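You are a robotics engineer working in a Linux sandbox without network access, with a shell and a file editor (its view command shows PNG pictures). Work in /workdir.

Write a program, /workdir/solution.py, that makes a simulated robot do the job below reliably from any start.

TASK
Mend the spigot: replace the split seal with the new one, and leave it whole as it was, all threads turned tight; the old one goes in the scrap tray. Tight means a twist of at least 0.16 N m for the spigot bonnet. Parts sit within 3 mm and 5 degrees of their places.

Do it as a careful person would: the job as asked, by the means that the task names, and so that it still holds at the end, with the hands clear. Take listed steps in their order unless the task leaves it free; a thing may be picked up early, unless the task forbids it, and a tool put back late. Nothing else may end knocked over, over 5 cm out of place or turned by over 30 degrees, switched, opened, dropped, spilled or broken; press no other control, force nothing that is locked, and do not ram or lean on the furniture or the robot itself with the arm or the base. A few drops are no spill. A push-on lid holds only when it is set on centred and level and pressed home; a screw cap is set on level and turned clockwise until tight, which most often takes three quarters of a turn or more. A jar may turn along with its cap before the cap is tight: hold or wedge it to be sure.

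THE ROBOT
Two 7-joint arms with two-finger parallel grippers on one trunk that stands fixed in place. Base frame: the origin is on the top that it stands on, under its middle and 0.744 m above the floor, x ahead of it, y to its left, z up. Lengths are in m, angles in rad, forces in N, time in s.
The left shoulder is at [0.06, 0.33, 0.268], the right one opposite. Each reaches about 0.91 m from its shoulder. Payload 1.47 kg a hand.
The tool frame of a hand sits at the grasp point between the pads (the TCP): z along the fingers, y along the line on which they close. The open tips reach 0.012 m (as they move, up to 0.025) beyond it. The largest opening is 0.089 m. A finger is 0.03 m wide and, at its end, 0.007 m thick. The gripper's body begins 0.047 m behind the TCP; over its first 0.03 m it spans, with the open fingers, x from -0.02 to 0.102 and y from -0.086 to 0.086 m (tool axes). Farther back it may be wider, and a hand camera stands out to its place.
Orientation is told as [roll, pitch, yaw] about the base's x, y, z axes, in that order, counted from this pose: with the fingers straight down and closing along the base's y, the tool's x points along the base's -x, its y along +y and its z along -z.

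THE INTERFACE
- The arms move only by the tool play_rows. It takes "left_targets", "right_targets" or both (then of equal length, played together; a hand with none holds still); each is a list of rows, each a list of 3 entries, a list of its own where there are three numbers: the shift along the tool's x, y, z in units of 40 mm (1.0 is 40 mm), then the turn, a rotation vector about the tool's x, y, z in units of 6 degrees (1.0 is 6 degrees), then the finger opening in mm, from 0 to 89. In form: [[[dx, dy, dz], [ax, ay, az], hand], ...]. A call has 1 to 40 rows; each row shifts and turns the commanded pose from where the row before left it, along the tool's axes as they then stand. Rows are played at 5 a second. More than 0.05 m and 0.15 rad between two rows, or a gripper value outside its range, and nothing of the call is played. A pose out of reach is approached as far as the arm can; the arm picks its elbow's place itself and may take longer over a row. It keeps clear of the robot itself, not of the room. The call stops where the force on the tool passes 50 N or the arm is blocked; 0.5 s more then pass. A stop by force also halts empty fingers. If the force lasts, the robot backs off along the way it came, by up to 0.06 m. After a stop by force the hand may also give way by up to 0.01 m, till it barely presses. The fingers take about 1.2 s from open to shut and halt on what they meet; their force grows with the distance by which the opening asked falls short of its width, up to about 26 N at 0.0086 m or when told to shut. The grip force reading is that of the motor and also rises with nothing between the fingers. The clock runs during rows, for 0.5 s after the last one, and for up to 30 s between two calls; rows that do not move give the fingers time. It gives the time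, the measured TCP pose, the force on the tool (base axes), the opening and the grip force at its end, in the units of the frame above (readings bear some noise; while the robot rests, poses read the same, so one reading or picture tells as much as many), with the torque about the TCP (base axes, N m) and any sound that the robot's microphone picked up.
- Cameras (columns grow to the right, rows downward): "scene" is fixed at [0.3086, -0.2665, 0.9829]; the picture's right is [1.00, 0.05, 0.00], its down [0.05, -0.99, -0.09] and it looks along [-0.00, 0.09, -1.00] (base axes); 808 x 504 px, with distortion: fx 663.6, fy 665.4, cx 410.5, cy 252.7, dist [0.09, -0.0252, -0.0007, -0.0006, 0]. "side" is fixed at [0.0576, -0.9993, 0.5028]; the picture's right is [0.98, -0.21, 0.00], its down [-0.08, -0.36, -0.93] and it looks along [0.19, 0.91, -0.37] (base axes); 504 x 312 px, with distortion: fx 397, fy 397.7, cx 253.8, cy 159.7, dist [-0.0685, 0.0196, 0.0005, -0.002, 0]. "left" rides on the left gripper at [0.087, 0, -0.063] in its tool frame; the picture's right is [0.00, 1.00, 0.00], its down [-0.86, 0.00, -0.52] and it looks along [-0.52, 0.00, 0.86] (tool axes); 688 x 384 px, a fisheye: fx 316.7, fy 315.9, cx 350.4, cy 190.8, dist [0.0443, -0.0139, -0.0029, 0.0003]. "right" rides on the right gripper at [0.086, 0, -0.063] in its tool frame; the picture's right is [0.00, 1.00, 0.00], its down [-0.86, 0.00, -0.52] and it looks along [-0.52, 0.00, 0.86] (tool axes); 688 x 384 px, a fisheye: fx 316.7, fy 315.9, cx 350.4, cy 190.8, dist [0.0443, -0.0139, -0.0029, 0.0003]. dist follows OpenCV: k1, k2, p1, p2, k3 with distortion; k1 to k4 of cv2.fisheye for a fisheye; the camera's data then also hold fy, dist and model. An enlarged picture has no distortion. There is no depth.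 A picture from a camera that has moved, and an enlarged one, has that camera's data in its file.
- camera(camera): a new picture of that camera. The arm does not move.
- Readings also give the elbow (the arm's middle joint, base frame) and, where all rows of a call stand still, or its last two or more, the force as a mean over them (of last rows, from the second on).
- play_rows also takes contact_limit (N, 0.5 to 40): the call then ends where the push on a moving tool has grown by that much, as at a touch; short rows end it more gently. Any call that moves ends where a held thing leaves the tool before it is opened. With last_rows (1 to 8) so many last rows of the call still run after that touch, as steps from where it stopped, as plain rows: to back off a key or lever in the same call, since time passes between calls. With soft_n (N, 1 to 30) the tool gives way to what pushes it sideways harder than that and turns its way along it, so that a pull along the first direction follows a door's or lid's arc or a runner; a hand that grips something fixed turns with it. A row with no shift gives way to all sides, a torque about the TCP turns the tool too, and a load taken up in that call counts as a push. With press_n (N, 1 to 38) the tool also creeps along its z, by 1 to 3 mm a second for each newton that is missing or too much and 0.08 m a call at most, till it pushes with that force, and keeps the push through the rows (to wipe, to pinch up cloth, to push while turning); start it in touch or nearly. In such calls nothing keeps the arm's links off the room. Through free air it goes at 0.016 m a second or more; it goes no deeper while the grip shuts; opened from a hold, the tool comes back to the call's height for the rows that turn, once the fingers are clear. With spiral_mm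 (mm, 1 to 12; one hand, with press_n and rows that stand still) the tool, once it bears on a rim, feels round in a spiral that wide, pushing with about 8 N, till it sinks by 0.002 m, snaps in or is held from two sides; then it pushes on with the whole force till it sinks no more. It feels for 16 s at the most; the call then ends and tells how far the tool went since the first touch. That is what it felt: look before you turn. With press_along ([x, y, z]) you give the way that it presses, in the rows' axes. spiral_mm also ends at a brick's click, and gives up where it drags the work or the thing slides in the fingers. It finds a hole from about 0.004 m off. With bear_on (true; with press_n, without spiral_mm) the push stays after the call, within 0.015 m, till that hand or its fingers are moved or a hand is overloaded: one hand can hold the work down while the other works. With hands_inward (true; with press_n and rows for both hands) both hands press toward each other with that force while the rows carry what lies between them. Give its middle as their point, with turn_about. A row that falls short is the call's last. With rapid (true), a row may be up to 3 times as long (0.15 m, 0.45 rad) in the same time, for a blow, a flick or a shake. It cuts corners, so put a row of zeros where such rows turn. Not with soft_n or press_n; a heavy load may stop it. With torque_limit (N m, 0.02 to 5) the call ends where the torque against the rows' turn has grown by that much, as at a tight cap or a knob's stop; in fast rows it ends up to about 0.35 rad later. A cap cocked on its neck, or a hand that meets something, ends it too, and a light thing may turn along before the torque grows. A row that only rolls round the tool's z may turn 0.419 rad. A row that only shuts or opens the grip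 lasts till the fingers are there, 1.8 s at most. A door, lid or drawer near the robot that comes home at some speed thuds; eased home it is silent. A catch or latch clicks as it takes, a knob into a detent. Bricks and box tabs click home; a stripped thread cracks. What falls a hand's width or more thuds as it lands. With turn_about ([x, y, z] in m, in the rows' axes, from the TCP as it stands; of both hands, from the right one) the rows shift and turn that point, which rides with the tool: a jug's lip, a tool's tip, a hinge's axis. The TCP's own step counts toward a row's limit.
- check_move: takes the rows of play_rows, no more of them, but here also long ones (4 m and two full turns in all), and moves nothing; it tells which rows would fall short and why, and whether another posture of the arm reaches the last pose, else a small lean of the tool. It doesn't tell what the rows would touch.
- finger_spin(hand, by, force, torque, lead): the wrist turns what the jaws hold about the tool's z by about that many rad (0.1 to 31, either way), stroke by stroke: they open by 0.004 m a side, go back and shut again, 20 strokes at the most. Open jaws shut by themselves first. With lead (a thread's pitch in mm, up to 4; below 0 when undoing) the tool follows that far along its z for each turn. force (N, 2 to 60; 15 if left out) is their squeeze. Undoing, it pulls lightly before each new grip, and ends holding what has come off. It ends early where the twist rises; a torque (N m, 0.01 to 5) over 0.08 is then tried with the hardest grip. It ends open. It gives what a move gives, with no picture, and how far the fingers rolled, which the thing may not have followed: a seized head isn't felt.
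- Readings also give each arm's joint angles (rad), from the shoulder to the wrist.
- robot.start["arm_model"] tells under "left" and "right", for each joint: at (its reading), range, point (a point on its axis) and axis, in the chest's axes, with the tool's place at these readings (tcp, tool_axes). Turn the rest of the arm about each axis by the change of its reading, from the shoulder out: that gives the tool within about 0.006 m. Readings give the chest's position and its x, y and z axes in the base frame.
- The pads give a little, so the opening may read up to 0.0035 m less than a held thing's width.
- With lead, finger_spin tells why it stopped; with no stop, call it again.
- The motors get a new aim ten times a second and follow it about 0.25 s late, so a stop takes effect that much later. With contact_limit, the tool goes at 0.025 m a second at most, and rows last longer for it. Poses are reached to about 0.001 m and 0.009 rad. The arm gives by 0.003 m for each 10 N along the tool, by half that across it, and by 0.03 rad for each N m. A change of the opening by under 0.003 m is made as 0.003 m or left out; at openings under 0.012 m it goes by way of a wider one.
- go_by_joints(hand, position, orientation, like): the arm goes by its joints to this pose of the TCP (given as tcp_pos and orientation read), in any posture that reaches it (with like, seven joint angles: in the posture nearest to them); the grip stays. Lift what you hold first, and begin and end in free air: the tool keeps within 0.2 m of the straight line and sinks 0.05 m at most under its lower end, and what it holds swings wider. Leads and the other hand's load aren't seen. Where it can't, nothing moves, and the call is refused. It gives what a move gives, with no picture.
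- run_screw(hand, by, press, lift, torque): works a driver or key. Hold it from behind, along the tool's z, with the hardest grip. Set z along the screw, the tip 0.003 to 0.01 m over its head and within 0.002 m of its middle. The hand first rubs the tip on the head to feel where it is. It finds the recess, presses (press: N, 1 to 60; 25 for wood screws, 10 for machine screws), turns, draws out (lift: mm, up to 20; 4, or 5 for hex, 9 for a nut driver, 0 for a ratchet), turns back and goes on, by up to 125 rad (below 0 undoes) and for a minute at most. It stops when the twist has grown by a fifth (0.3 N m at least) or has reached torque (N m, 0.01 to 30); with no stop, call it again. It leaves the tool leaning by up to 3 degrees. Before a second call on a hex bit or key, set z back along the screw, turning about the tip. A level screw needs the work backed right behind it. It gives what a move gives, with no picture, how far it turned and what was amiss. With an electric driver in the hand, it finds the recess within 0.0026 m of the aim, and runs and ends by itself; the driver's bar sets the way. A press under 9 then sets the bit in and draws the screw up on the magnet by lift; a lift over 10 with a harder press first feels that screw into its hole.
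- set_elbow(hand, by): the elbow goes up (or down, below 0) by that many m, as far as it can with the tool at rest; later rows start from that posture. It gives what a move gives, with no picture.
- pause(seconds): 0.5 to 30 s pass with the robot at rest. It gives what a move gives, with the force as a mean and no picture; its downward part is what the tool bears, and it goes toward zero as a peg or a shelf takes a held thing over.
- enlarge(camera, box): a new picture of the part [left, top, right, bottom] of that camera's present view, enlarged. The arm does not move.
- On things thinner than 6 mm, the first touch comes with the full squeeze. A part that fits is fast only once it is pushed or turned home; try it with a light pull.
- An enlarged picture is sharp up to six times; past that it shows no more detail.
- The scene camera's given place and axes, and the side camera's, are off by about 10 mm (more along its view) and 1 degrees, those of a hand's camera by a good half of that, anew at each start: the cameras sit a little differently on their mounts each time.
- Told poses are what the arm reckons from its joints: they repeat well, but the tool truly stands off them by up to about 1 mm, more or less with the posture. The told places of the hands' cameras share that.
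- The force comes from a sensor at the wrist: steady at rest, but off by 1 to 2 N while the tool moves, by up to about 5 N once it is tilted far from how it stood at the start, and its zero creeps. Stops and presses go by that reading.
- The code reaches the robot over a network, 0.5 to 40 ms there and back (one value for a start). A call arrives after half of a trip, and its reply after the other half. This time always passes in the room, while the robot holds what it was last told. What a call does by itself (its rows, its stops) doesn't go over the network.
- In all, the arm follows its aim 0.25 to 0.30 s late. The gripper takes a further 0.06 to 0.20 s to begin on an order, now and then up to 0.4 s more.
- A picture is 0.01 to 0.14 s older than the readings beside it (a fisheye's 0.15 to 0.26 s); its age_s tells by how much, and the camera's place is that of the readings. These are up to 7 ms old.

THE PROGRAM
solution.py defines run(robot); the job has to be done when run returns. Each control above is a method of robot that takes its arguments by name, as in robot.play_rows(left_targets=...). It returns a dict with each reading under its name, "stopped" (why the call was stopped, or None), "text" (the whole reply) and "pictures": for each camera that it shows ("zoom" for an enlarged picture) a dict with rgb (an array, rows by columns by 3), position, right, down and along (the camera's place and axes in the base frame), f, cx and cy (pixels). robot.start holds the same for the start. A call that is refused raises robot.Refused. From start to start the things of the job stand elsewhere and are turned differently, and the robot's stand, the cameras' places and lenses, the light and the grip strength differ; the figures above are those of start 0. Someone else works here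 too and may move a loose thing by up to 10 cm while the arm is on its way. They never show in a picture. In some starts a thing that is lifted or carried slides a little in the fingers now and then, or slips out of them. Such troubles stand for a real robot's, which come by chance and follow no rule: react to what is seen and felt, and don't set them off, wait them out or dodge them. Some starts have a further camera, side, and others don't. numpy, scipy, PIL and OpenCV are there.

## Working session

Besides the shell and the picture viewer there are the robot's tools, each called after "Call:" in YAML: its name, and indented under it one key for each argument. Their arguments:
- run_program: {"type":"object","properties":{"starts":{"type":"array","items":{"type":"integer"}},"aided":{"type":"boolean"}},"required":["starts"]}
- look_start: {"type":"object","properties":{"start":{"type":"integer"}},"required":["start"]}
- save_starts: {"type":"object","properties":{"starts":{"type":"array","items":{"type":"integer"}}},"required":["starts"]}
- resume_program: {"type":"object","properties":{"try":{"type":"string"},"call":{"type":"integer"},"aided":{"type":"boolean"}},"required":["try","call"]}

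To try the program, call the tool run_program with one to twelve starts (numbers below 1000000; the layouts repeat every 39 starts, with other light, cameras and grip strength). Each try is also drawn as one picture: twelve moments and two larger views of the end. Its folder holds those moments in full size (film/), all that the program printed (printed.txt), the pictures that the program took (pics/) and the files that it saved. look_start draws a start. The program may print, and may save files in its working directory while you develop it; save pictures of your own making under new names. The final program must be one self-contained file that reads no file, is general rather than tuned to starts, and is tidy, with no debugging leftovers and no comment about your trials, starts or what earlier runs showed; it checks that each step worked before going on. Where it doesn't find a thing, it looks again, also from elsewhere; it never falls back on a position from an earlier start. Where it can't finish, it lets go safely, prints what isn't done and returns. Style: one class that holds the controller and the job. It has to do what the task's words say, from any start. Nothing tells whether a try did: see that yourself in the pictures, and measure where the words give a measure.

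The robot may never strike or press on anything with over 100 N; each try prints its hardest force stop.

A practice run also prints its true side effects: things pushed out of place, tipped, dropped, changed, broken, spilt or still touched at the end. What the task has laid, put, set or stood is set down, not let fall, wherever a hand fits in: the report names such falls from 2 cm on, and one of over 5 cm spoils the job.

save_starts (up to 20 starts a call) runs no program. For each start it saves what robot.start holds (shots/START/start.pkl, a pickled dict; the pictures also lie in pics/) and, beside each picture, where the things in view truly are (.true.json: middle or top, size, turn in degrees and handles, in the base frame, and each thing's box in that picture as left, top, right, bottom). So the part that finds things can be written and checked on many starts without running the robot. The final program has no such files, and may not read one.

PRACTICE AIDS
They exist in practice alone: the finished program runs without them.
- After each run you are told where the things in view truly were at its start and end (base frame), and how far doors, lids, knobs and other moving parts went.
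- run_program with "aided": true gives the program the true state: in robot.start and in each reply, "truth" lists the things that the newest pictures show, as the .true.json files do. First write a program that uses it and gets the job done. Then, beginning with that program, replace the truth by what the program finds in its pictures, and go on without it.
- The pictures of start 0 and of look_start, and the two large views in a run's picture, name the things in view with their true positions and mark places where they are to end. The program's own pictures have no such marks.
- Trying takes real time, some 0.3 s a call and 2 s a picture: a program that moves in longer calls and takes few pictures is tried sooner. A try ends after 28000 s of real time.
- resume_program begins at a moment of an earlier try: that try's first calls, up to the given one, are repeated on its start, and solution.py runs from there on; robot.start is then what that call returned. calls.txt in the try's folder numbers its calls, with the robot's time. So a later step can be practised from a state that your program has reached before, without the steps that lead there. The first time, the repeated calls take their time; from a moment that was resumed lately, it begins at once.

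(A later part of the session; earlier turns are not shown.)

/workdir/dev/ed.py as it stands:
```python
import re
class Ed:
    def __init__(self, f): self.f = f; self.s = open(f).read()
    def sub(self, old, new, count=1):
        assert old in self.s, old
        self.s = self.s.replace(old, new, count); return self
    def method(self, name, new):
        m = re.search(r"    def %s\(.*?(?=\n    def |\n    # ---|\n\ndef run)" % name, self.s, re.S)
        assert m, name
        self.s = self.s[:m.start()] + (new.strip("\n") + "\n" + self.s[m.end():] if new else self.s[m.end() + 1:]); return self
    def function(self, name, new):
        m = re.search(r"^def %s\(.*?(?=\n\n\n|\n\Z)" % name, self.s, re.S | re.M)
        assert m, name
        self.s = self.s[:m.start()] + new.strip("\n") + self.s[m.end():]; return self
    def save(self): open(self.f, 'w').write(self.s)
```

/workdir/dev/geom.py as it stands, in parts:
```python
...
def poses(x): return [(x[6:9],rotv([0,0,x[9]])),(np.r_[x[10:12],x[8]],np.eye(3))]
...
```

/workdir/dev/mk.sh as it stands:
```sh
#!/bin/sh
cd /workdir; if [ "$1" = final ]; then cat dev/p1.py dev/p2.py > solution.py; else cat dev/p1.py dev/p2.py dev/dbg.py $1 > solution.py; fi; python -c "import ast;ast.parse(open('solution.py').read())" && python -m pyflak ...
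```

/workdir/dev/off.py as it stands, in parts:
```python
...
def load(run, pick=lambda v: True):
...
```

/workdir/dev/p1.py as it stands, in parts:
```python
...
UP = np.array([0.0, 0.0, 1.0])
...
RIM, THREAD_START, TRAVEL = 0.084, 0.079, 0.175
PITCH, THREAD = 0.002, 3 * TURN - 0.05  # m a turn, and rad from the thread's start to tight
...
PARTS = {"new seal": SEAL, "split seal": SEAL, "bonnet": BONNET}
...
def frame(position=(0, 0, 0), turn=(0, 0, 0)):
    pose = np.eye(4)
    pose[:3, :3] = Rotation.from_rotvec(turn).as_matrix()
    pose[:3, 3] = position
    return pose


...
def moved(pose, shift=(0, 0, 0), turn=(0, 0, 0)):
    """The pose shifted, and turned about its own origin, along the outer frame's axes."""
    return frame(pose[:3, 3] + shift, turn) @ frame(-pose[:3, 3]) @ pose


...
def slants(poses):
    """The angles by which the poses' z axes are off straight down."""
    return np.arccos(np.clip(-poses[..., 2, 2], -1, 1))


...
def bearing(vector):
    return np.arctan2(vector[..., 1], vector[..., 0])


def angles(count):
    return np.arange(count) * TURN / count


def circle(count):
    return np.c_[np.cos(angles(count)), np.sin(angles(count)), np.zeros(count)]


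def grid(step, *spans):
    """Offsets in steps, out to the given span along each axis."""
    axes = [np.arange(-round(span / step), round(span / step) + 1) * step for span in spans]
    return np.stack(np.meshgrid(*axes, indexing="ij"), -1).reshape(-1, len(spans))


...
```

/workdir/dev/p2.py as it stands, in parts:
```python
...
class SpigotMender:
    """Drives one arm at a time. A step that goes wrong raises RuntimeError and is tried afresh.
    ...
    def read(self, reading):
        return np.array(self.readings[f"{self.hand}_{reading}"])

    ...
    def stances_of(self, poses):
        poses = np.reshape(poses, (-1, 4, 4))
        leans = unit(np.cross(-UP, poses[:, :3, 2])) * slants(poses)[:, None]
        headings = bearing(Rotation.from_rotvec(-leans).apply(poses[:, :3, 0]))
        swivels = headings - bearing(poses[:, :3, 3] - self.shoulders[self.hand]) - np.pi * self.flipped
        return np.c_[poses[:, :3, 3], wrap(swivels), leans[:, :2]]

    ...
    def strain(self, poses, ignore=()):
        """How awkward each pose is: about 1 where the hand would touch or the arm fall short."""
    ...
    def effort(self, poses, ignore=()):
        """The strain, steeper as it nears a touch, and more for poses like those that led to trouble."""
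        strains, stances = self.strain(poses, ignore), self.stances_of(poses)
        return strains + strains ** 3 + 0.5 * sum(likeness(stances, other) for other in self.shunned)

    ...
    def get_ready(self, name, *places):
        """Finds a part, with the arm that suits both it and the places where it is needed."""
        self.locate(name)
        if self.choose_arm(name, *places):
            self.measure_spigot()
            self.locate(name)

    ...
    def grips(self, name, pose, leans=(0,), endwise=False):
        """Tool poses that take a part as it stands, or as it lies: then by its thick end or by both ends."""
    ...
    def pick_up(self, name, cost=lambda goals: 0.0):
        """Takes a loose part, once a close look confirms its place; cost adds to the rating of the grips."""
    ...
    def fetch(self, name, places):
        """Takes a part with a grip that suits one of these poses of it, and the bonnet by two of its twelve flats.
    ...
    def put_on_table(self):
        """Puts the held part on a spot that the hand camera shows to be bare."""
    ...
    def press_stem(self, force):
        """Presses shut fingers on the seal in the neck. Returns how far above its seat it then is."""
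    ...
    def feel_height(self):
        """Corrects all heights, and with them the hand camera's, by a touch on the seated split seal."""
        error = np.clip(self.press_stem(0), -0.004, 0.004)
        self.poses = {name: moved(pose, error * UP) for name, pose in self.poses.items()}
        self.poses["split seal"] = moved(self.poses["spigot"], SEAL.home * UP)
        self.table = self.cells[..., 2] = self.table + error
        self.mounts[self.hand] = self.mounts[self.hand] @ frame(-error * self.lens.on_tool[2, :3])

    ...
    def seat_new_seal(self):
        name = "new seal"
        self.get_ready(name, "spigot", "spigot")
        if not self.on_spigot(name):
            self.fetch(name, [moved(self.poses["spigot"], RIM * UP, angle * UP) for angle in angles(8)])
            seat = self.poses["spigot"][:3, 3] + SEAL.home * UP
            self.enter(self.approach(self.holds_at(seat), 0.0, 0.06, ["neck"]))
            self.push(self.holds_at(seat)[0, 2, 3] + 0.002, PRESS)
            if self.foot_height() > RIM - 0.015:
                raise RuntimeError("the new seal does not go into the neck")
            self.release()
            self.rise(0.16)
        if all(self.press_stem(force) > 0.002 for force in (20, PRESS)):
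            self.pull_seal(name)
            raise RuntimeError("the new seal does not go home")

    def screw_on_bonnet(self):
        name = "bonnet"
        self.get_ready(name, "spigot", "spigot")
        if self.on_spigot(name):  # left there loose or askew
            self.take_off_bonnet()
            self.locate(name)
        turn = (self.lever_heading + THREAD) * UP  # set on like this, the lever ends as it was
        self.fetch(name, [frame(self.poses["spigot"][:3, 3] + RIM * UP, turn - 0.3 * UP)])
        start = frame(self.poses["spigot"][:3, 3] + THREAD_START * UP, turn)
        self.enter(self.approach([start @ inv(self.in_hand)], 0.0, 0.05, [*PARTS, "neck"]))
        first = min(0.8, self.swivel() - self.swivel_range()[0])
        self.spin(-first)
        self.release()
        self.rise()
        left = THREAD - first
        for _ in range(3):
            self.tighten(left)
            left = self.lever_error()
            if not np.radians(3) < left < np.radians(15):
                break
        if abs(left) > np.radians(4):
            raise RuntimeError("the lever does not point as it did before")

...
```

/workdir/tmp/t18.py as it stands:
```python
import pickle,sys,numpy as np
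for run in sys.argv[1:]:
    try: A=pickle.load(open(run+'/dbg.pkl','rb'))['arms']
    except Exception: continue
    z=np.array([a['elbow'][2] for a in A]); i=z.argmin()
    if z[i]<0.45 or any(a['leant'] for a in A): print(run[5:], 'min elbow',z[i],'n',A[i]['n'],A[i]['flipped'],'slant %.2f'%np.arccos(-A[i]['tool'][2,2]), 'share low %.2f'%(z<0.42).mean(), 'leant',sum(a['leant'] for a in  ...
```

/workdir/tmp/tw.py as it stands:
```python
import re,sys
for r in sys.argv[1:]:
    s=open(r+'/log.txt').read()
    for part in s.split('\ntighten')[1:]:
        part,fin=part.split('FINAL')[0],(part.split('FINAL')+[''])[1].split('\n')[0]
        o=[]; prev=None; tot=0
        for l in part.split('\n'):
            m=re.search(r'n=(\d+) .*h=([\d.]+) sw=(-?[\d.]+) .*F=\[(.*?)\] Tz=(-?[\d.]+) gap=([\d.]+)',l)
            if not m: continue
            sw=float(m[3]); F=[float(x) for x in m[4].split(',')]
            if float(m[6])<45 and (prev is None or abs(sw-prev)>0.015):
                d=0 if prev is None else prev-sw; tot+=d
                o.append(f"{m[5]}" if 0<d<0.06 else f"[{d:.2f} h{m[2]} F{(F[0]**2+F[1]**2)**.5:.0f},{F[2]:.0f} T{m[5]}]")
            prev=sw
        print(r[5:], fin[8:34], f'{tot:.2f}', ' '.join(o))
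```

```bash
cd /workdir && dev/sum.sh runs/047* | cut -c1-560; grep -A48 -m1 "^screw_on_bonnet" runs/047_start306/log.txt | cut -c1-210
```

```text
047_start110 | S[0.1 0.3 1.2] right True | sw-2.1:-0.6 | p-0.1 | p-0.2 | e78.7/L0.27 | p-0.4 | e78.4 | sw-2.0:-0.5 | sw-2.1:-0.5 | dz -0.4 dyaw 2.5 fit 0.95 | min n0.66 t0.96 b0.95 checks 0
047_start164 | S[-0.5 -0.3 0.2] left False | sw1.2:2.4/L0.26 | p0.4/L0.17 | p0.1/L0.17 | e61.9/L0.26 | p-0.3/L0.18 | !! pick_up the bonnet is no longer where it was | e78.6/L0.13 | sw1.4:2.4/L0.13 | sw1.2:2.4/L0.26 | dz 0.1 dyaw 0.1 fit 0.9 | min n0.92 t0.67 b0.37 checks 3
047_start227 | S[ 0.7 -0.3 0.2] left False | sw1.0:2.3/L0.26 | p-0.1/L0.17 | p0.1/L0.17 | e79.0/L0.27 | p-0.1/L0.16 | !! pick_up the bonnet is no longer where it was | e78.2/L0.26 | sw1.0:2.3/L0.26 | sw1.0:2.2/L0.26 | dz 0.1 dyaw -2.0 fit 0.91 | min n0.63 t0.72 b0.0 checks 5
047_start237 | S[ 0.1 -0.4 0.3] right True | sw-1.4:1.5/L0.39 | p-0.1 | p-0.0 | hold 4.7 [-0.1 0.1 5.2] tilt 0 | e78.5 | p0.1 | hold 2.2 [ 0.6 -0.2 2.6] tilt 1 | e78.8 | sw-2.2:-0.6 | sw-1.4:1.4/L0.40 | dz 0.4 dyaw -4.4 fit 0.99 | !! screw_on_bonnet the lever does not point as it did before | S[-1. -0.4 -0.6] left False | sw0.3:2.4 | hold 2.3 [ 0.5 -0.5 2. ] tilt 1 | e78.0 | sw-0.8:2.5 | sw0.3:2.4 | dz 0.3 dyaw 4.1 fit 0.89 | sw0.4:2.5 | dz 0.2 dyaw 1.6 fit 0.9 | min n0.86 t0.74 b0.93 checks 10
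047_start271 | S[-0. 0.6 0.9] right False | sw-2.5:2.5 | p0.3 | p-0.0 | e78.1 | p-0.0 | e78.3 | sw-2.4:2.5 | sw-2.4:2.5 | dz 0.8 dyaw 0.7 fit 0.86 | min n0.84 t0.65 b0.91 checks 0
047_start306 | S[-0.1 -0.4 1.2] right True | sw-1.1:1.3/L0.39 | p-0.9/L0.17 | p-0.2/L0.17 | e76.0/L0.13 | p-1.0/L0.17 | !! screw_on_bonnet the arm finds no free way to the place | !! screw_on_bonnet the arm finds no free way to the place | !! screw_on_bonnet the arm finds no free way to the place | !! screw_on_bonnet the arm finds no free way to the place | !! screw_on_bonnet the arm finds no free way to the place | !! screw_on_bonnet the arm finds no free way to the place | min n0.76 t0.78 b0.9 checks 7
screw_on_bonnet
locate bonnet
   #184 t=335.2 n=11  xy=[ 325.  -432.3] h=201.0 sw=-1.05 ln=0.00 F=[-1.0, -0.3, 0.6] Tz=0.0 gap=16.0 gf=0.2 
   #185 sight bonnet r=0.3 [0.94] [ 324.3 -432.4   -8.6] tilt 0 ERR [-1.7 -0.4  0.4] yaw 92 truetilt 0 0.0s
   #186 sight bonnet r=0.038 [0.97] [ 324.8 -432.7   -8.6] tilt 0 ERR [-1.2 -0.8  0.4] yaw 91 truetilt 0 0.0s
choose_arm bonnet spigot spigot
   -> choose_arm 0.0
pick_up bonnet
   #187 t=337.5 n=3  xy=[ 324.9 -432.2] h=200.8 sw=-1.05 ln=0.00 F=[-1.2, -0.3, 0.2] Tz=-0.01 gap=60.5 gf=0.0 
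   #189 t=340.6 n=12  xy=[ 324.2 -432.2] h=110.9 sw=0.18 ln=0.00 F=[-0.9, 0.1, 0.4] Tz=-0.02 gap=60.5 gf=0.1 
   #190 sight bonnet r=0.038 [0.94] [ 325.7 -432.    -8.6] tilt 0 ERR [-0.3 -0.1  0.4] yaw 90 truetilt 0 0.0s
   #191 t=345.1 n=19 {'contact_limit': 6} xy=[ 325.7 -432.7] h=27.3 sw=0.18 ln=0.00 F=[-0.9, -0.4, 0.6] Tz=-0.02 gap=60.5 gf=0.1 
   #192 t=346.9 n=3  xy=[ 325.7 -432.8] h=27.3 sw=0.18 ln=0.00 F=[-1.0, -0.6, 0.8] Tz=-0.02 gap=38.9 gf=27.0 
   #194 t=350.0 n=12  xy=[ 325.7 -432.9] h=175.5 sw=0.18 ln=0.00 F=[-1.1, -0.5, -0.1] Tz=-0.01 gap=38.9 gf=27.2 
!! screw_on_bonnet the arm finds no free way to the place
   #195 t=351.1 n=3  xy=[ 325.7 -432.9] h=175.4 sw=0.18 ln=0.00 F=[-1.1, -0.4, 0.0] Tz=-0.02 gap=38.9 gf=27.5 
put_on_table
   #197 t=352.7 n=4  xy=[ 325.9 -433.6] h=117.3 sw=0.12 ln=0.01 F=[-1.0, -0.2, -0.1] Tz=0.01 gap=38.9 gf=27.5 
set_down
   #199 t=356.8 n=17 {'contact_limit': 6} xy=[ 326.4 -433.8] h=45.3 sw=0.12 ln=0.01 F=[-0.9, -0.7, 0.2] Tz=-0.01 gap=38.9 gf=27.4 
   #200 t=360.2 n=21 {'contact_limit': 3} xy=[ 326.3 -433.7] h=27.6 sw=0.12 ln=0.01 F=[-1.1, -0.8, 0.7] Tz=0.0 gap=38.9 gf=27.4 STOP14 
   #201 t=361.8 n=3  xy=[ 326.3 -433.7] h=27.6 sw=0.12 ln=0.01 F=[-1.0, -0.7, 0.4] Tz=0.0 gap=54.9 gf=0.0 
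   #203 t=364.8 n=12  xy=[ 326.6 -434.3] h=175.9 sw=0.12 ln=0.01 F=[-0.9, -0.1, 0.6] Tz=-0.01 gap=55.2 gf=0.0 
screw_on_bonnet
locate bonnet
   #205 t=366.3 n=4  xy=[ 326.7 -434.2] h=200.2 sw=-0.00 ln=0.00 F=[-1.1, -0.3, 0.5] Tz=-0.02 gap=55.2 gf=0.1 
   #206 sight bonnet r=0.3 [0.98] [ 325.7 -434.3   -8.6] tilt 0 ERR [-0.4 -0.2  0.4] yaw 91 truetilt 0 0.0s
   #207 sight bonnet r=0.038 [0.97] [ 326.5 -434.1   -8.6] tilt 0 ERR [ 0.4 -0.   0.4] yaw 90 truetilt 0 0.0s
choose_arm bonnet spigot spigot
   -> choose_arm 0.0
pick_up bonnet
   #208 t=367.9 n=3  xy=[ 326.7 -434.2] h=200.1 sw=-0.00 ln=0.00 F=[-1.0, -0.4, 0.5] Tz=-0.02 gap=59.9 gf=0.0 
   #210 t=369.7 n=5  xy=[ 326.2 -433.7] h=110.9 sw=0.12 ln=0.01 F=[-1.1, -0.4, 0.2] Tz=-0.02 gap=59.9 gf=0.1 
   #211 sight bonnet r=0.038 [0.9] [ 326.8 -434.3   -8.6] tilt 0 ERR [ 0.7 -0.1  0.4] yaw 90 truetilt 0 0.0s
   #212 t=374.1 n=19 {'contact_limit': 6} xy=[ 327.1 -434.2] h=27.9 sw=0.12 ln=0.00 F=[-1.0, -0.2, 0.3] Tz=-0.02 gap=59.9 gf=0.1 
   #213 t=375.9 n=3  xy=[ 327.1 -434.3] h=27.9 sw=0.12 ln=0.00 F=[-1.1, -0.1, 0.3] Tz=-0.01 gap=38.4 gf=27.4 
   #215 t=379.0 n=12  xy=[ 327.1 -433.7] h=175.9 sw=0.11 ln=0.00 F=[-0.9, -0.4, -0.2] Tz=-0.03 gap=38.4 gf=27.3 
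   #216 check right hand would fall short: row 7 (row 7: the arm would meet the robot's body; short by 0.045 m and 0.0 rad; another posture of the arm reaches the last pose)
!! screw_on_bonnet the arm finds no free way to the place
   #217 t=380.2 n=3  xy=[ 327.  -433.8] h=175.8 sw=0.12 ln=0.00 F=[-1.0, -0.3, -0.2] Tz=-0.03 gap=38.4 gf=28.2 
put_on_table
   #219 t=381.8 n=4  xy=[ 325.8 -433.3] h=117.8 sw=0.11 ln=0.01 F=[-1.2, -0.4, -0.1] Tz=-0.02 gap=38.4 gf=27.8 
set_down
   #221 t=385.8 n=17 {'contact_limit': 6} xy=[ 325.9 -432.8] h=46.2 sw=0.10 ln=0.01 F=[-0.9, -0.3, 0.0] Tz=-0.01 gap=38.4 gf=27.5 
   #222 t=389.3 n=21 {'contact_limit': 3} xy=[ 326.1 -433.1] h=28.2 sw=0.11 ln=0.01 F=[-0.8, -0.4, 1.0] Tz=-0.02 gap=38.4 gf=27.9 STOP14 
   #223 t=390.9 n=3  xy=[ 326.1 -433.1] h=28.1 sw=0.11 ln=0.01 F=[-0.6, -0.4, 0.7] Tz=-0.01 gap=54.0 gf=0.0 
   #225 t=393.9 n=12  xy=[ 326.9 -431.6] h=174.9 sw=0.10 ln=0.01 F=[-0.9, -0.6, 0.6] Tz=-0.01 gap=54.0 gf=0.1 
screw_on_bonnet
locate bonnet
```

View /workdir/runs/047_start306/film.png

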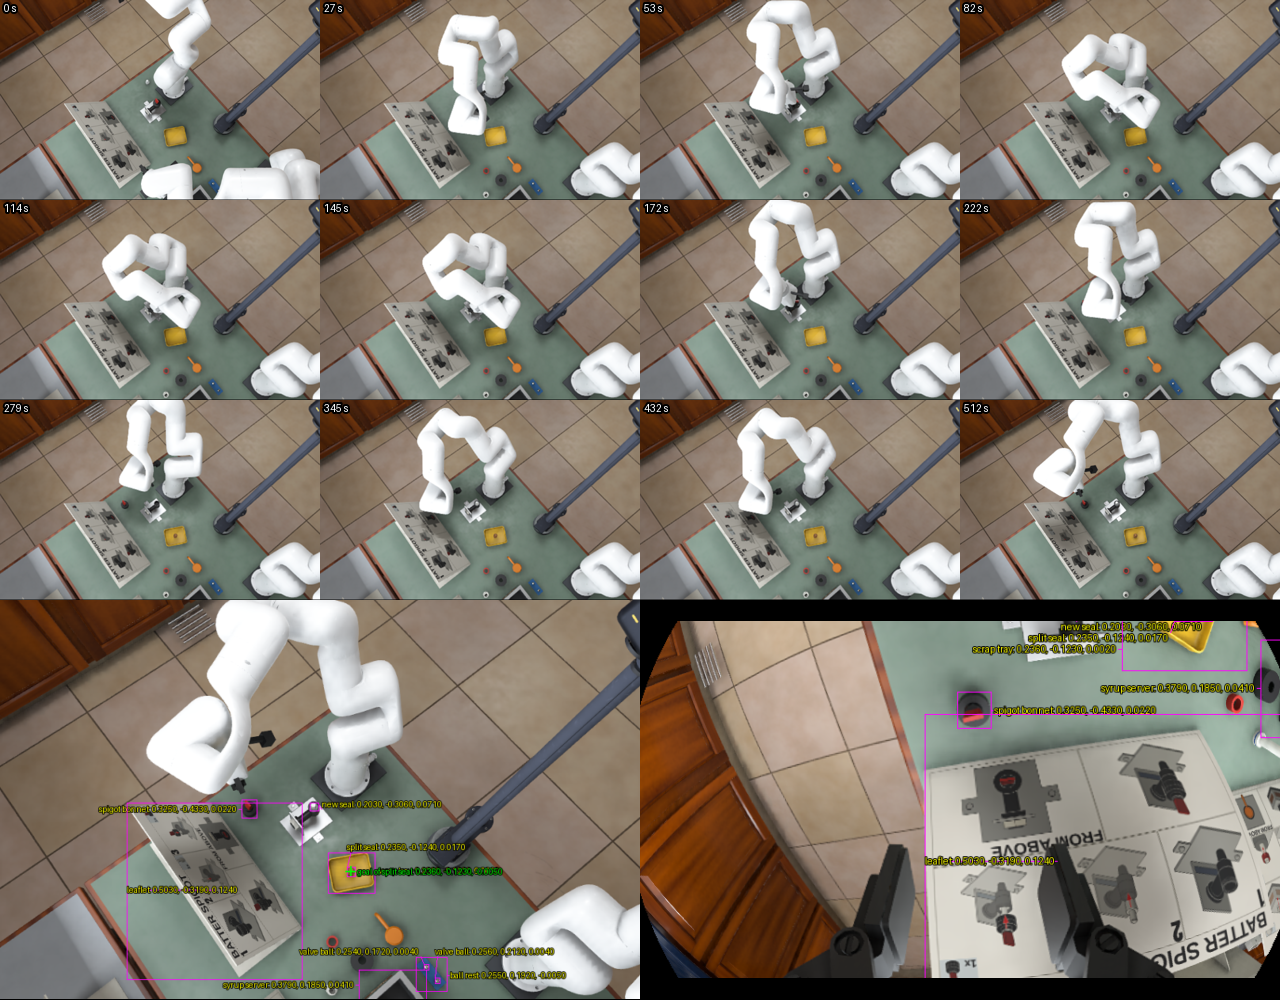

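```bash
cd /workdir && cat > tmp/t32.py <<'E'
exec(open('/workdir/dev/off.py').read())
run=sys.argv[1]; n=int(sys.argv[2])
d=pickle.load(open(f'runs/{run}/dbg.pkl','rb'))
v=[v for v in d['views'] if v['n']==n][0]
m=SpigotMender.__new__(SpigotMender); m.shoulders=d['shoulders']; m.hand,m.flipped=v['hand'],v['flipped']; m.poses=v['poses']; m.table=v['table']; m.room=d['room']; m.bare=d['bare']
m.cells=(d['origin']+0.6*np.array([1,1,0])+grid(0.005,0.6,0.6,0)).reshape(241,241,3); m.held=None; m.opening=0.06; m.shunned=[]
lh=bearing([w for w in d['views'] if w['n']>22][0]['poses']['bonnet'][:3,0])
pose=m.poses['bonnet']
for lean in (-22.5,-15,-7.5,0,7.5,15,22.5):
    G=m.grips('bonnet',pose,[lean])[2::4]
    place=frame(m.poses['spigot'][:3,3]+RIM*UP,(lh+THREAD-0.3)*UP)@inv(pose)@G
    if lean==-22.5: print('sw table',m.stances_of(G)[:,3].round(1)); print('sw spig ',m.stances_of(place)[:,3].round(1))
    print(lean,'T',m.strain(G,['bonnet']).round(1),'\n     S',m.strain(place,[*PARTS,'neck']).round(1))
img=np.dstack([d['bare']*255,(d['room']>0)*200,d['bare']*0]).astype(np.uint8)
for k,p in m.poses.items():
    q=((p[:2,3]-d['origin'][:2])/0.005).round().astype(int); cv2.circle(img,(int(q[1]),int(q[0])),3,(0,0,255),-1)
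Image.fromarray(cv2.resize(img[::-1,::-1],None,fx=2,fy=2,interpolation=0)).save('tmp/m.png')
E
python tmp/t32.py 047_start306 186
```

```text
sw table [-2.3 -1.8 -1.2 -0.7 -0.2  0.4  0.9  1.4  2.   2.5  3.  -2.8]
sw spig  [ 2.9 -2.9 -2.4 -1.9 -1.4 -0.9 -0.3  0.2  0.8  1.3  1.9  2.4]
-22.5 T [ 9.1  2.2  0.   3.2  0.   0.   0.   1.7  2.9  5.7 14.7 16.1] 
     S [ 4.5  5.5  2.   0.5  2.8  4.3 17.3 19.6  6.   3.1  0.6  1.4]
-15 T [2.3 0.1 0.  2.3 0.  0.  0.  0.1 0.7 1.8 7.8 6.9] 
     S [ 4.5  5.5  1.9  0.7  2.7  3.8  9.9 10.7  4.8  2.8  1.1  1.4]
-7.5 T [0.7 0.  0.  1.3 0.  0.  0.  0.  0.  1.6 6.1 4.8] 
     S [4.4 5.4 1.9 1.2 2.5 2.  6.3 7.4 2.3 2.4 1.6 1.3]
0 T [0.6 0.  0.  0.4 0.  0.  0.  0.  0.  1.5 5.8 4. ] 
     S [4.7 5.5 1.9 1.8 2.1 0.4 4.7 5.5 0.8 1.8 2.1 1.3]
7.5 T [0.6 0.  0.  0.  0.  0.  0.  0.  0.  1.5 5.8 3.8] 
     S [7.9 8.9 3.5 2.4 1.6 0.4 3.1 3.6 0.6 1.2 2.5 2.8]
15 T [0.6 0.  0.  0.1 1.9 3.  1.6 0.1 0.  1.5 5.8 3.7] 
     S [14.1 15.7  5.9  2.8  1.1  0.4  1.7  1.9  0.6  0.7  2.7  4.5]
22.5 T [ 0.5  1.7  2.9  4.1  8.9 12.2  8.4  2.2  0.   1.4  5.7  3.7] 
     S [21.5 24.6  7.   3.1  0.6  0.4  0.6  0.7  0.5  0.5  2.8  5. ]
```

```bash
cd /workdir && cat > tmp/e.py <<'E'
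import sys; sys.path.insert(0,'dev')
from ed import Ed
e=Ed('dev/p2.py')
e.method('fetch','''    def fetch(self, name, courses):
        """Takes a part with a grip that suits one of these courses, each a list of poses that it has to pass.

        The bonnet is taken by two of its twelve flats. A part that lies, or can only be taken far aslant,
        is first stood elsewhere.
        """
        def cost(goals):
            grips = inv(self.poses[name]) @ goals
            efforts = np.max([[self.effort(pose @ grips, [*PARTS, "neck"]) for pose in course]
                              for course in courses], axis=1).min(0)
            usable = slants(grips) < 0.42
            off_flats = abs(np.cos(6 * bearing(grips[:, :3, 1]))) * (slants(grips) < 0.7) * (name == "bonnet")
            return np.where(usable, efforts, efforts[usable].min(initial=9) + 1) + 1.2 * off_flats

        for _ in range(4):
            self.pick_up(name, cost)
            if slants(self.in_hand) < 0.42:
                return
            self.put_on_table()
            self.get_ready(name, "spigot", "spigot")
        raise RuntimeError(f"the {name} cannot be taken from above")
''')
e.sub('''self.fetch(name, [moved(self.poses["spigot"], RIM * UP, angle * UP) for angle in angles(8)])''',
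      '''self.fetch(name, [[moved(self.poses["spigot"], RIM * UP, angle * UP)] for angle in angles(12)])''')
e.sub('''        self.fetch(name, [frame(self.poses["spigot"][:3, 3] + RIM * UP, turn - 0.3 * UP)])
''','''        self.fetch(name, [[frame(self.poses["spigot"][:3, 3] + (RIM + lift) * UP, turn - spin * UP)
                           for lift, spin in product((0, 0.04), (0, 0.4))]])
''')
e.save()
E
python tmp/e.py && dev/mk.sh; grep -n "" runs/047_start306/calls.txt | sed -n 180,186p | cut -c1-120; for r in 164 227; do grep -B4 -A8 -m1 "no longer" runs/047_start$r/log.txt | grep -E "sight|!!" | cut -c1-170; done
```

```text
1546 solution.py
180:180 330.9 s play_rows
181:181 331.0 s check_move
182:182 332.4 s play_rows
183:183 332.4 s check_move
184:184 335.2 s play_rows
185:185 335.3 s camera
186:186 335.4 s enlarge
   #254 sight bonnet r=0.038 [0.37, 0.34, 0.32, 0.27] [ 249.1 -169.6   -2.4] tilt 0 ERR [ 2.1  6.4 -0.4] yaw -35 truetilt 0 0.3s
!! pick_up the bonnet is no longer where it was
!! screw_on_bonnet the bonnet is no longer where it was
   #259 sight bonnet r=0.3 [0.96, 0.96, 0.78, 0.74] [ 246.3 -175.7   -2.4] tilt 0 ERR [-0.7  0.3 -0.4] yaw 91 truetilt 0 0.3s
   #260 sight bonnet r=0.038 [0.97] [ 246.3 -176.6   -2.4] tilt 0 ERR [-0.7 -0.6 -0.4] yaw 91 truetilt 0 0.0s
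   #257 sight bonnet r=0.038 [0.0, -0.1] [ 107.9 -135.5   -0.8] tilt 0 ERR [-46.1 -55.6   0.2] yaw 88 truetilt 0 0.1s
!! pick_up the bonnet is no longer where it was
!! screw_on_bonnet the bonnet is no longer where it was
   #262 sight bonnet r=0.3 [0.87, 0.86, 0.65, 0.65] [153.7 -80.   -0.9] tilt 0 ERR [-0.3  0.   0.1] yaw 88 truetilt 0 0.3s
   #263 sight bonnet r=0.038 [0.9] [153.4 -80.   -0.9] tilt 0 ERR [-0.6 -0.   0.1] yaw 90 truetilt 0 0.0s
```

```bash
cd /workdir && grep -B10 -m1 "no longer" runs/047_start164/log.txt | cut -c1-170
```

```text
locate bonnet
   #248 t=379.6 n=6  xy=[ 224.5 -119.2] h=199.8 sw=2.10 ln=0.00 F=[-0.3, -0.3, -1.3] Tz=-0.01 gap=16.0 gf=0.0 
   #249 sight bonnet r=0.3 [0.86] [ 226.2 -116.4   -2.3] tilt 0 ERR [-0.8  0.5 -0.3] yaw 90 truetilt 0 0.0s
   #250 sight bonnet r=0.038 [0.93] [ 226.2 -117.    -2.3] tilt 0 ERR [-0.8 -0.1 -0.3] yaw 90 truetilt 0 0.0s
choose_arm bonnet spigot spigot
   -> choose_arm 0.0
pick_up bonnet
   #251 t=381.8 n=3  xy=[ 224.5 -119.4] h=199.8 sw=2.10 ln=0.00 F=[-0.3, -0.4, -1.0] Tz=-0.01 gap=59.7 gf=0.0 
   #253 t=383.4 n=5  xy=[ 228.  -114.3] h=112.6 sw=2.18 ln=0.13 F=[0.1, -0.6, -0.8] Tz=-0.01 gap=59.7 gf=0.0 
   #254 sight bonnet r=0.038 [0.37, 0.34, 0.32, 0.27] [ 249.1 -169.6   -2.4] tilt 0 ERR [ 2.1  6.4 -0.4] yaw -35 truetilt 0 0.3s
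!! pick_up the bonnet is no longer where it was
```

Call:
run_program:
  starts: [306,250,239,1001,1002,1003]

```text
start 306: the program ran to its end; ended at 533 s after 289 calls; force stops 0; side effects: none; picture: runs/048_start306/film.png
truly, at the start (base frame, m): new seal middle [0.149, -0.449, 0.013], turned 42.0 degrees; spigot bonnet middle [0.203, -0.306, 0.095], turned -93.0 degrees; scrap tray top [0.236, -0.123, -0.005], turned 59.0 degrees; pump plunger middle [0.463, 0.055, 0.043], turned -93.0 degrees; portion ring middle [0.388, -0.026, -0.002], turned -93.0 degrees; collar nut middle [0.362, 0.056, 0.003], turned -93.0 degrees; syrup server middle [0.379, 0.185, 0.041], turned -93.0 degrees; leaflet middle [0.668, 0.17, 0.124], turned -93.0 degrees; pump head middle [0.262, 0.042, 0.006], turned -3.0 degrees; leaflet middle [0.503, -0.319, 0.124], turned -94.0 degrees; scrap tray middle [0.236, -0.123, 0.002], turned -121.0 degrees; valve ball middle [0.254, 0.172, 0.004], turned -93.0 degrees; pump cylinder middle [0.466, 0.311, 0.042], turned -93.0 degrees; ball rest middle [0.255, 0.192, -0.005], turned -93.0 degrees; valve ball middle [0.256, 0.212, 0.004], turned -93.0 degrees
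truly, at the end (base frame, m): new seal middle [0.203, -0.306, 0.071], turned 135.0 degrees; spigot bonnet middle [0.203, -0.306, 0.095], turned -95.0 degrees; split seal middle [0.237, -0.124, 0.017], turned -44.0 degrees; scrap tray top [0.236, -0.123, -0.005], turned 59.0 degrees; scrap tray middle [0.236, -0.123, 0.002], turned -121.0 degrees; pump head middle [0.262, 0.042, 0.006], turned -3.0 degrees; portion ring middle [0.388, -0.026, -0.002], turned -93.0 degrees; collar nut middle [0.362, 0.056, 0.003], turned -93.0 degrees; pump cylinder middle [0.466, 0.311, 0.042], turned -93.0 degrees; syrup server middle [0.379, 0.185, 0.041], turned -93.0 degrees; pump plunger middle [0.463, 0.055, 0.043], turned -93.0 degrees; pump spring middle [0.46, 0.386, 0.013], turned -93.0 degrees; leaflet middle [0.503, -0.319, 0.124], turned -94.0 degrees; server lid middle [0.328, 0.353, 0.007], turned -93.0 degrees; valve ball middle [0.254, 0.172, 0.004], turned -93.0 degrees; valve ball middle [0.256, 0.212, 0.004], turned -93.0 degrees
Trouble: the new seal is no longer where it was
The spigot is mended.

start 250: the program ran to its end; ended at 572 s after 348 calls; force stops 0; side effects: none; picture: runs/048_start250/film.png
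truly, at the start (base frame, m): new seal middle [0.098, -0.217, 0.021], turned -151.0 degrees; spigot bonnet middle [0.169, -0.242, 0.103], turned -102.0 degrees; scrap tray top [0.243, -0.088, 0.003], turned 76.0 degrees; pump plunger middle [0.48, 0.077, 0.051], turned -102.0 degrees; portion ring middle [0.394, 0.008, 0.006], turned -102.0 degrees; collar nut middle [0.381, 0.092, 0.011], turned -102.0 degrees; leaflet middle [0.401, -0.258, 0.132], turned -100.0 degrees; pump head middle [0.279, 0.093, 0.014], turned -12.0 degrees; syrup server middle [0.417, 0.218, 0.049], turned -102.0 degrees; scrap tray middle [0.243, -0.088, 0.01], turned -104.0 degrees
truly, at the end (base frame, m): new seal middle [0.169, -0.242, 0.079], turned -135.0 degrees; spigot bonnet middle [0.169, -0.242, 0.103], turned -100.0 degrees; split seal middle [0.244, -0.088, 0.025], turned -136.0 degrees; scrap tray top [0.243, -0.088, 0.003], turned 76.0 degrees; scrap tray middle [0.243, -0.088, 0.01], turned -104.0 degrees; leaflet middle [0.401, -0.258, 0.132], turned -100.0 degrees; portion ring middle [0.394, 0.008, 0.006], turned -102.0 degrees; pump head middle [0.279, 0.093, 0.014], turned -12.0 degrees; collar nut middle [0.381, 0.092, 0.011], turned -102.0 degrees; pump plunger middle [0.48, 0.077, 0.051], turned -102.0 degrees; valve ball middle [0.29, 0.223, 0.012], turned -102.0 degrees; syrup server middle [0.417, 0.218, 0.049], turned -102.0 degrees; ball rest middle [0.294, 0.243, 0.003], turned -102.0 degrees
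The spigot is mended.

start 239: the program ran to its end; ended at 504 s after 346 calls; force stops 0; side effects: none; picture: runs/048_start239/film.png
truly, at the start (base frame, m): new seal middle [0.177, -0.435, 0.021], turned -20.0 degrees; spigot bonnet middle [0.206, -0.263, 0.103], turned -96.0 degrees; scrap tray top [0.304, -0.104, 0.003], turned 112.0 degrees; portion ring middle [0.404, 0.008, 0.006], turned -96.0 degrees; pump plunger middle [0.482, 0.086, 0.051], turned -96.0 degrees; scrap tray middle [0.304, -0.104, 0.01], turned -68.0 degrees; collar nut middle [0.382, 0.091, 0.011], turned -96.0 degrees; pump head middle [0.28, 0.081, 0.014], turned -6.0 degrees; leaflet middle [0.57, -0.282, 0.132], turned -108.0 degrees; syrup server middle [0.405, 0.219, 0.049], turned -96.0 degrees; valve ball middle [0.278, 0.212, 0.012], turned -96.0 degrees; ball rest middle [0.28, 0.232, 0.003], turned -96.0 degrees; valve ball middle [0.282, 0.252, 0.012], turned -96.0 degrees
truly, at the end (base frame, m): new seal middle [0.206, -0.263, 0.079], turned 47.0 degrees; spigot bonnet middle [0.206, -0.263, 0.103], turned -95.0 degrees; split seal middle [0.305, -0.104, 0.025], turned -79.0 degrees; scrap tray top [0.304, -0.104, 0.003], turned 112.0 degrees; scrap tray middle [0.304, -0.104, 0.01], turned -68.0 degrees; portion ring middle [0.404, 0.008, 0.006], turned -96.0 degrees; pump head middle [0.28, 0.081, 0.014], turned -6.0 degrees; collar nut middle [0.382, 0.091, 0.011], turned -96.0 degrees; pump cylinder middle [0.497, 0.341, 0.05], turned -96.0 degrees; syrup server middle [0.405, 0.219, 0.049], turned -96.0 degrees; pump plunger middle [0.482, 0.086, 0.051], turned -96.0 degrees; leaflet middle [0.57, -0.282, 0.132], turned -108.0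 degrees; server lid middle [0.362, 0.389, 0.014], turned -96.0 degrees; pump spring middle [0.495, 0.416, 0.021], turned -96.0 degrees; valve ball middle [0.282, 0.252, 0.012], turned -96.0 degrees; valve ball middle [0.278, 0.212, 0.012], turned -96.0 degrees
The spigot is mended.

start 1001: the program ran to its end; ended at 342 s after 235 calls; force stops 0; side effects: none; picture: runs/048_start1001/film.png
truly, at the start (base frame, m): new seal middle [0.292, -0.325, 0.018], turned 91.0 degrees; spigot bonnet middle [0.237, -0.173, 0.1], turned -87.0 degrees; scrap tray top [0.112, -0.106, 0.0], turned 68.0 degrees; leaflet middle [0.491, -0.146, 0.129], turned -77.0 degrees; portion ring middle [0.39, 0.126, 0.003], turned -87.0 degrees; scrap tray middle [0.112, -0.106, 0.007], turned -112.0 degrees; pump head middle [0.257, 0.179, 0.011], turned 3.0 degrees; collar nut middle [0.356, 0.204, 0.008], turned -87.0 degrees; pump plunger middle [0.455, 0.215, 0.048], turned -87.0 degrees
truly, at the end (base frame, m): new seal middle [0.237, -0.173, 0.076], turned 91.0 degrees; spigot bonnet middle [0.237, -0.173, 0.1], turned -86.0 degrees; split seal middle [0.113, -0.106, 0.022], turned -94.0 degrees; scrap tray top [0.112, -0.106, 0.0], turned 68.0 degrees; scrap tray middle [0.112, -0.106, 0.007], turned -112.0 degrees; leaflet middle [0.491, -0.146, 0.129], turned -77.0 degrees; pump head middle [0.257, 0.179, 0.011], turned 3.0 degrees
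The spigot is mended.

start 1002: the program ran to its end; ended at 342 s after 232 calls; force stops 0; side effects: none; picture: runs/048_start1002/film.png
truly, at the start (base frame, m): new seal middle [0.201, -0.278, 0.021], turned 38.0 degrees; spigot bonnet middle [0.231, -0.166, 0.103], turned -86.0 degrees; scrap tray top [0.157, -0.043, 0.004], turned 119.0 degrees; leaflet middle [0.465, -0.131, 0.132], turned -99.0 degrees; portion ring middle [0.379, 0.136, 0.007], turned -86.0 degrees; pump plunger middle [0.442, 0.226, 0.052], turned -86.0 degrees; scrap tray middle [0.157, -0.043, 0.011], turned -61.0 degrees; collar nut middle [0.343, 0.213, 0.011], turned -86.0 degrees; pump head middle [0.244, 0.186, 0.015], turned 4.0 degrees
truly, at the end (base frame, m): new seal middle [0.231, -0.166, 0.079], turned 45.0 degrees; spigot bonnet middle [0.231, -0.166, 0.103], turned -85.0 degrees; split seal middle [0.158, -0.042, 0.025], turned -85.0 degrees; scrap tray top [0.157, -0.043, 0.004], turned 119.0 degrees; scrap tray middle [0.157, -0.043, 0.011], turned -61.0 degrees; leaflet middle [0.465, -0.131, 0.132], turned -99.0 degrees; pump head middle [0.244, 0.186, 0.015], turned 4.0 degrees; portion ring middle [0.379, 0.136, 0.007], turned -86.0 degrees; collar nut middle [0.343, 0.213, 0.011], turned -86.0 degrees
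The spigot is mended.

start 1003: the program ran to its end; ended at 401 s after 261 calls; force stops 0; side effects: none; picture: runs/048_start1003/film.png
truly, at the start (base frame, m): new seal middle [0.124, -0.19, 0.018], turned -34.0 degrees; spigot bonnet middle [0.206, -0.243, 0.1], turned -96.0 degrees; scrap tray top [0.185, -0.092, 0.001], turned 98.0 degrees; pump plunger middle [0.482, 0.106, 0.049], turned -96.0 degrees; portion ring middle [0.404, 0.029, 0.004], turned -96.0 degrees; collar nut middle [0.382, 0.111, 0.008], turned -96.0 degrees; leaflet middle [0.419, -0.244, 0.129], turned -98.0 degrees; pump head middle [0.281, 0.101, 0.012], turned -6.0 degrees; syrup server middle [0.405, 0.24, 0.047], turned -96.0 degrees; leaflet middle [0.692, 0.211, 0.129], turned -96.0 degrees; valve ball middle [0.278, 0.232, 0.009], turned -96.0 degrees; scrap tray middle [0.185, -0.092, 0.008], turned -82.0 degrees
truly, at the end (base frame, m): new seal middle [0.207, -0.243, 0.076], turned -77.0 degrees; spigot bonnet middle [0.206, -0.243, 0.1], turned -94.0 degrees; split seal middle [0.187, -0.093, 0.022], turned -104.0 degrees; scrap tray top [0.185, -0.092, 0.001], turned 98.0 degrees; scrap tray middle [0.185, -0.092, 0.008], turned -82.0 degrees; leaflet middle [0.419, -0.244, 0.129], turned -98.0 degrees; pump head middle [0.281, 0.101, 0.012], turned -6.0 degrees; portion ring middle [0.404, 0.029, 0.004], turned -96.0 degrees; collar nut middle [0.382, 0.111, 0.008], turned -96.0 degrees; pump plunger middle [0.482, 0.106, 0.049], turned -96.0 degrees; valve ball middle [0.278, 0.232, 0.009], turned -96.0 degrees
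The spigot is mended.
```

```bash
cd /workdir && dev/sum.sh runs/048* | cut -c1-460; python tmp/tw.py runs/047* runs/048_start* | sed -E 's/^(.{42}).*(.{100})$/\1 ... \2/'; python tmp/t18.py runs/047* runs/048*
```

```text
048_start1001 | S left False | sw-2.5:2.5 | p-0.1 | p-0.0 | e77.7 | p-0.5 | e78.5 | sw-2.4:2.5 | sw-2.5:2.5 | dz 0.3 dyaw 1.1 fit 0.88 | min n0.84 t0.81 b0.95 checks 0
048_start1002 | S left False | sw-2.4:2.5 | p0.1 | p0.0 | e78.5 | p0.1 | e78.5 | sw-2.5:2.4 | sw-2.5:2.4 | dz 0.2 dyaw 0.8 fit 0.92 | min n0.87 t0.9 b0.93 checks 0
048_start1003 | S left False | sw-0.6:2.4 | p-0.1 | p-0.1 | e74.7 | p-0.3 | e78.4 | sw-0.6:2.4 | sw-0.6:2.5 | dz 0.5 dyaw 2.0 fit 0.9 | min n0.89 t0.54 b0.84 checks 3
048_start239 | S right True | sw-2.1:-0.8 | p-2.9 | p-0.3 | e77.2 | p-0.5 | e78.4 | sw-2.0:-0.8 | sw-2.1:-0.9 | dz 0.0 dyaw 0.6 fit 0.85 | min n0.8 t0.93 b0.93 checks 3
048_start250 | S left False | sw1.0:2.5/L0.26 | p-0.3/L0.17 | p-0.1/L0.17 | e78.0/L0.26 | p-0.7/L0.19 | e78.6 | sw1.2:2.5 | sw1.0:2.5/L0.26 | dz -0.2 dyaw 4.1 fit 0.9 | sw1.0:2.5/L0.26 | dz 0.1 dyaw 1.6 fit 0.9 | min n0.86 t0.53 b0.89 checks 4
048_start306 | S right True | sw-1.1:1.3/L0.39 | p-0.4/L0.17 | p-0.3/L0.17 | !! pick_up the new seal is no longer where it was | e76.1/L0.27 | p-0.6/L0.17 | e78.3/L0.39 | sw-1.3:1.1/L0.39 | sw-1.2:1.2/L0.39 | dz 0.2 dyaw -1.6 fit 0.98 | min n0.0 t0.75 b0.95 checks 6
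047_start110 dz -0.4 dyaw 2.5 fit 0.95  17 ... 00.8 F0,-0 T-0.02] [0.49 h100.0 F0,-1 T-0.03] [0.82 h99.8 F1,-1 T-0.16] 0.21 0.21 0.26 0.24 0.27 0.3
047_start164 dz 0.1 dyaw 0.1 fit 0.9 ER 18 ...  T0.05] [0.31 h103.6 F2,-2 T-0.02] [0.89 h103.6 F0,-2 T-0.08] 0.16 0.2 0.22 0.22 0.23 0.22 0.23 0.25
047_start227 dz 0.1 dyaw -2.0 fit 0.91  18 ... h102.7 F1,-0 T0.0] [0.64 h102.7 F4,-0 T0.12] [0.18 h102.8 F0,0 T-0.14] 0.15 0.23 0.27 0.26 0.31 0.31
047_start237 dz 0.4 dyaw -4.4 fit 0.99  17 ... ,0 T-0.09] [0.54 h104.2 F2,-0 T0.14] 0.15 0.19 0.19 0.17 0.28 0.28 0.28 0.32 0.31 0.33 0.32 0.32 0.3
047_start237 dz 0.3 dyaw 4.1 fit 0.89 E 17 ... 02] [2.09 h100.5 F1,0 T-0.04] [0.20 h100.4 F2,0 T0.02] [0.89 h100.4 F2,1 T-0.22] 0.23 0.24 0.26 0.25
047_start237 dz 0.2 dyaw 1.6 fit 0.9 ER 0.05 0.29 0.26
047_start271 dz 0.8 dyaw 0.7 fit 0.86 E 18 ... ] [4.96 h100.6 F3,0 T0.03] [2.35 h99.9 F1,0 T-0.02] [0.85 h99.6 F0,0 T-0.16] 0.23 0.24 0.25 0.28 0.3
048_start1001 dz 0.3 dyaw 1.1 fit 0.88  18 ...  [4.95 h101.5 F0,0 T-0.03] [2.20 h100.0 F0,0 T0.01] [0.85 h99.7 F1,0 T-0.18] 0.23 0.2 0.24 0.27 0.26
048_start1002 dz 0.2 dyaw 0.8 fit 0.92  18 ... 100.9 F1,0 T-0.04] [2.16 h100.8 F1,2 T-0.02] [0.83 h100.6 F0,-0 T-0.16] 0.2 0.22 0.24 0.25 0.27 0.27
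048_start1003 dz 0.5 dyaw 2.0 fit 0.9  17. ... 99.8 F0,-1 T-0.04] [1.25 h99.7 F1,-0 T-0.04] [0.81 h99.4 F0,-1 T-0.17] 0.21 0.23 0.24 0.26 0.26 0.29
048_start239 dz 0.0 dyaw 0.6 fit 0.85  18. ... [1.21 h99.3 F0,0 T-0.01] [0.20 h99.5 F0,0 T-0.01] [0.82 h99.2 F0,-0 T-0.14] 0.21 0.26 0.26 0.27 0.26
048_start250 dz -0.2 dyaw 4.1 fit 0.9  18. ... 3 T0.0] [1.51 h101.8 F3,0 T-0.07] [0.50 h101.8 F2,0 T-0.05] [0.90 h101.6 F1,0 T-0.25] 0.19 0.18 0.24
048_start250 dz 0.1 dyaw 1.6 fit 0.9  0.05 0.23 0.23
048_start306 dz 0.2 dyaw -1.6 fit 0.98  17 ... -0.08] [0.10 h103.6 F7,0 T-0.09] [0.95 h103.9 F1,0 T0.1] 0.2 0.22 0.19 0.22 0.21 0.21 0.21 0.23 0.41
047_start110 min elbow 0.3761 n 177 True slant 0.26 share low 0.02 leant 0
047_start227 min elbow 0.333 n 180 False slant 0.65 share low 0.28 leant 0
047_start237 min elbow 0.4181 n 83 True slant 0.40 share low 0.01 leant 0
047_start306 min elbow 0.4401 n 20 True slant 0.35 share low 0.00 leant 0
048_start1001 min elbow 0.3769 n 123 False slant 0.00 share low 0.03 leant 0
048_start1003 min elbow 0.425 n 237 False slant 0.00 share low 0.00 leant 0
048_start239 min elbow 0.433 n 161 True slant 0.00 share low 0.00 leant 0
048_start306 min elbow 0.44 n 20 True slant 0.35 share low 0.00 leant 0
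```

```bash
cd /workdir && cat > tmp/e.py <<'E'
import sys; sys.path.insert(0,'dev')
from ed import Ed
e=Ed('dev/p2.py')
e.sub('''        error = np.clip(self.press_stem(0), -0.004, 0.004)
''','''        error = self.press_stem(0)
        if abs(error) > 0.007:
            raise RuntimeError("the fingers touched something else than the split seal")
''')
e.save()
E
python tmp/e.py && dev/mk.sh; awk 'length>120' dev/p1.py dev/p2.py; sed -n 255,279p dev/p2.py
```

```text
1548 solution.py
            costs[best] = np.inf
        raise RuntimeError("the arm finds no free way to the place")

    def rise(self, height=TRAVEL):
        """Lifts the tool straight up to this height above the table, or as far as the arm goes."""
        lift = self.table + height - self.aim[2, 3]
        if lift > 0.002:
            path = [moved(self.aim, z * UP) for z in np.linspace(0, lift, int(lift / 0.015) + 2)[1:]]
            self.play(path[:self.reachable_rows(path)])
            self.correct_aim()

    # ------------------------------------------------------------ choosing the arm

    def select(self, hand, flipped=False):
        self.hand, self.flipped, self.widest_range, self.shunned = hand, flipped, (0, 0), []
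        self.aim, self.opening = self.tool(), float(np.clip(self.read("finger_gap"), 0, 0.089))

    def take_posture(self, radius, azimuth, joints):
        self.rise(0.38)
        place = self.shoulders[self.hand][:2] + radius * np.array([np.cos(azimuth), np.sin(azimuth)])
        pose = self.poses_of([*place, 0.39, 0, 0, 0])[0] @ np.diag([-1, 1, -1, 1])
        self.call("go_by_joints", hand=self.hand, position=pose[:3, 3].tolist(), like=joints,
                  orientation=Rotation.from_matrix(pose[:3, :3]).as_euler("xyz").tolist())
        self.aim = self.tool()
```

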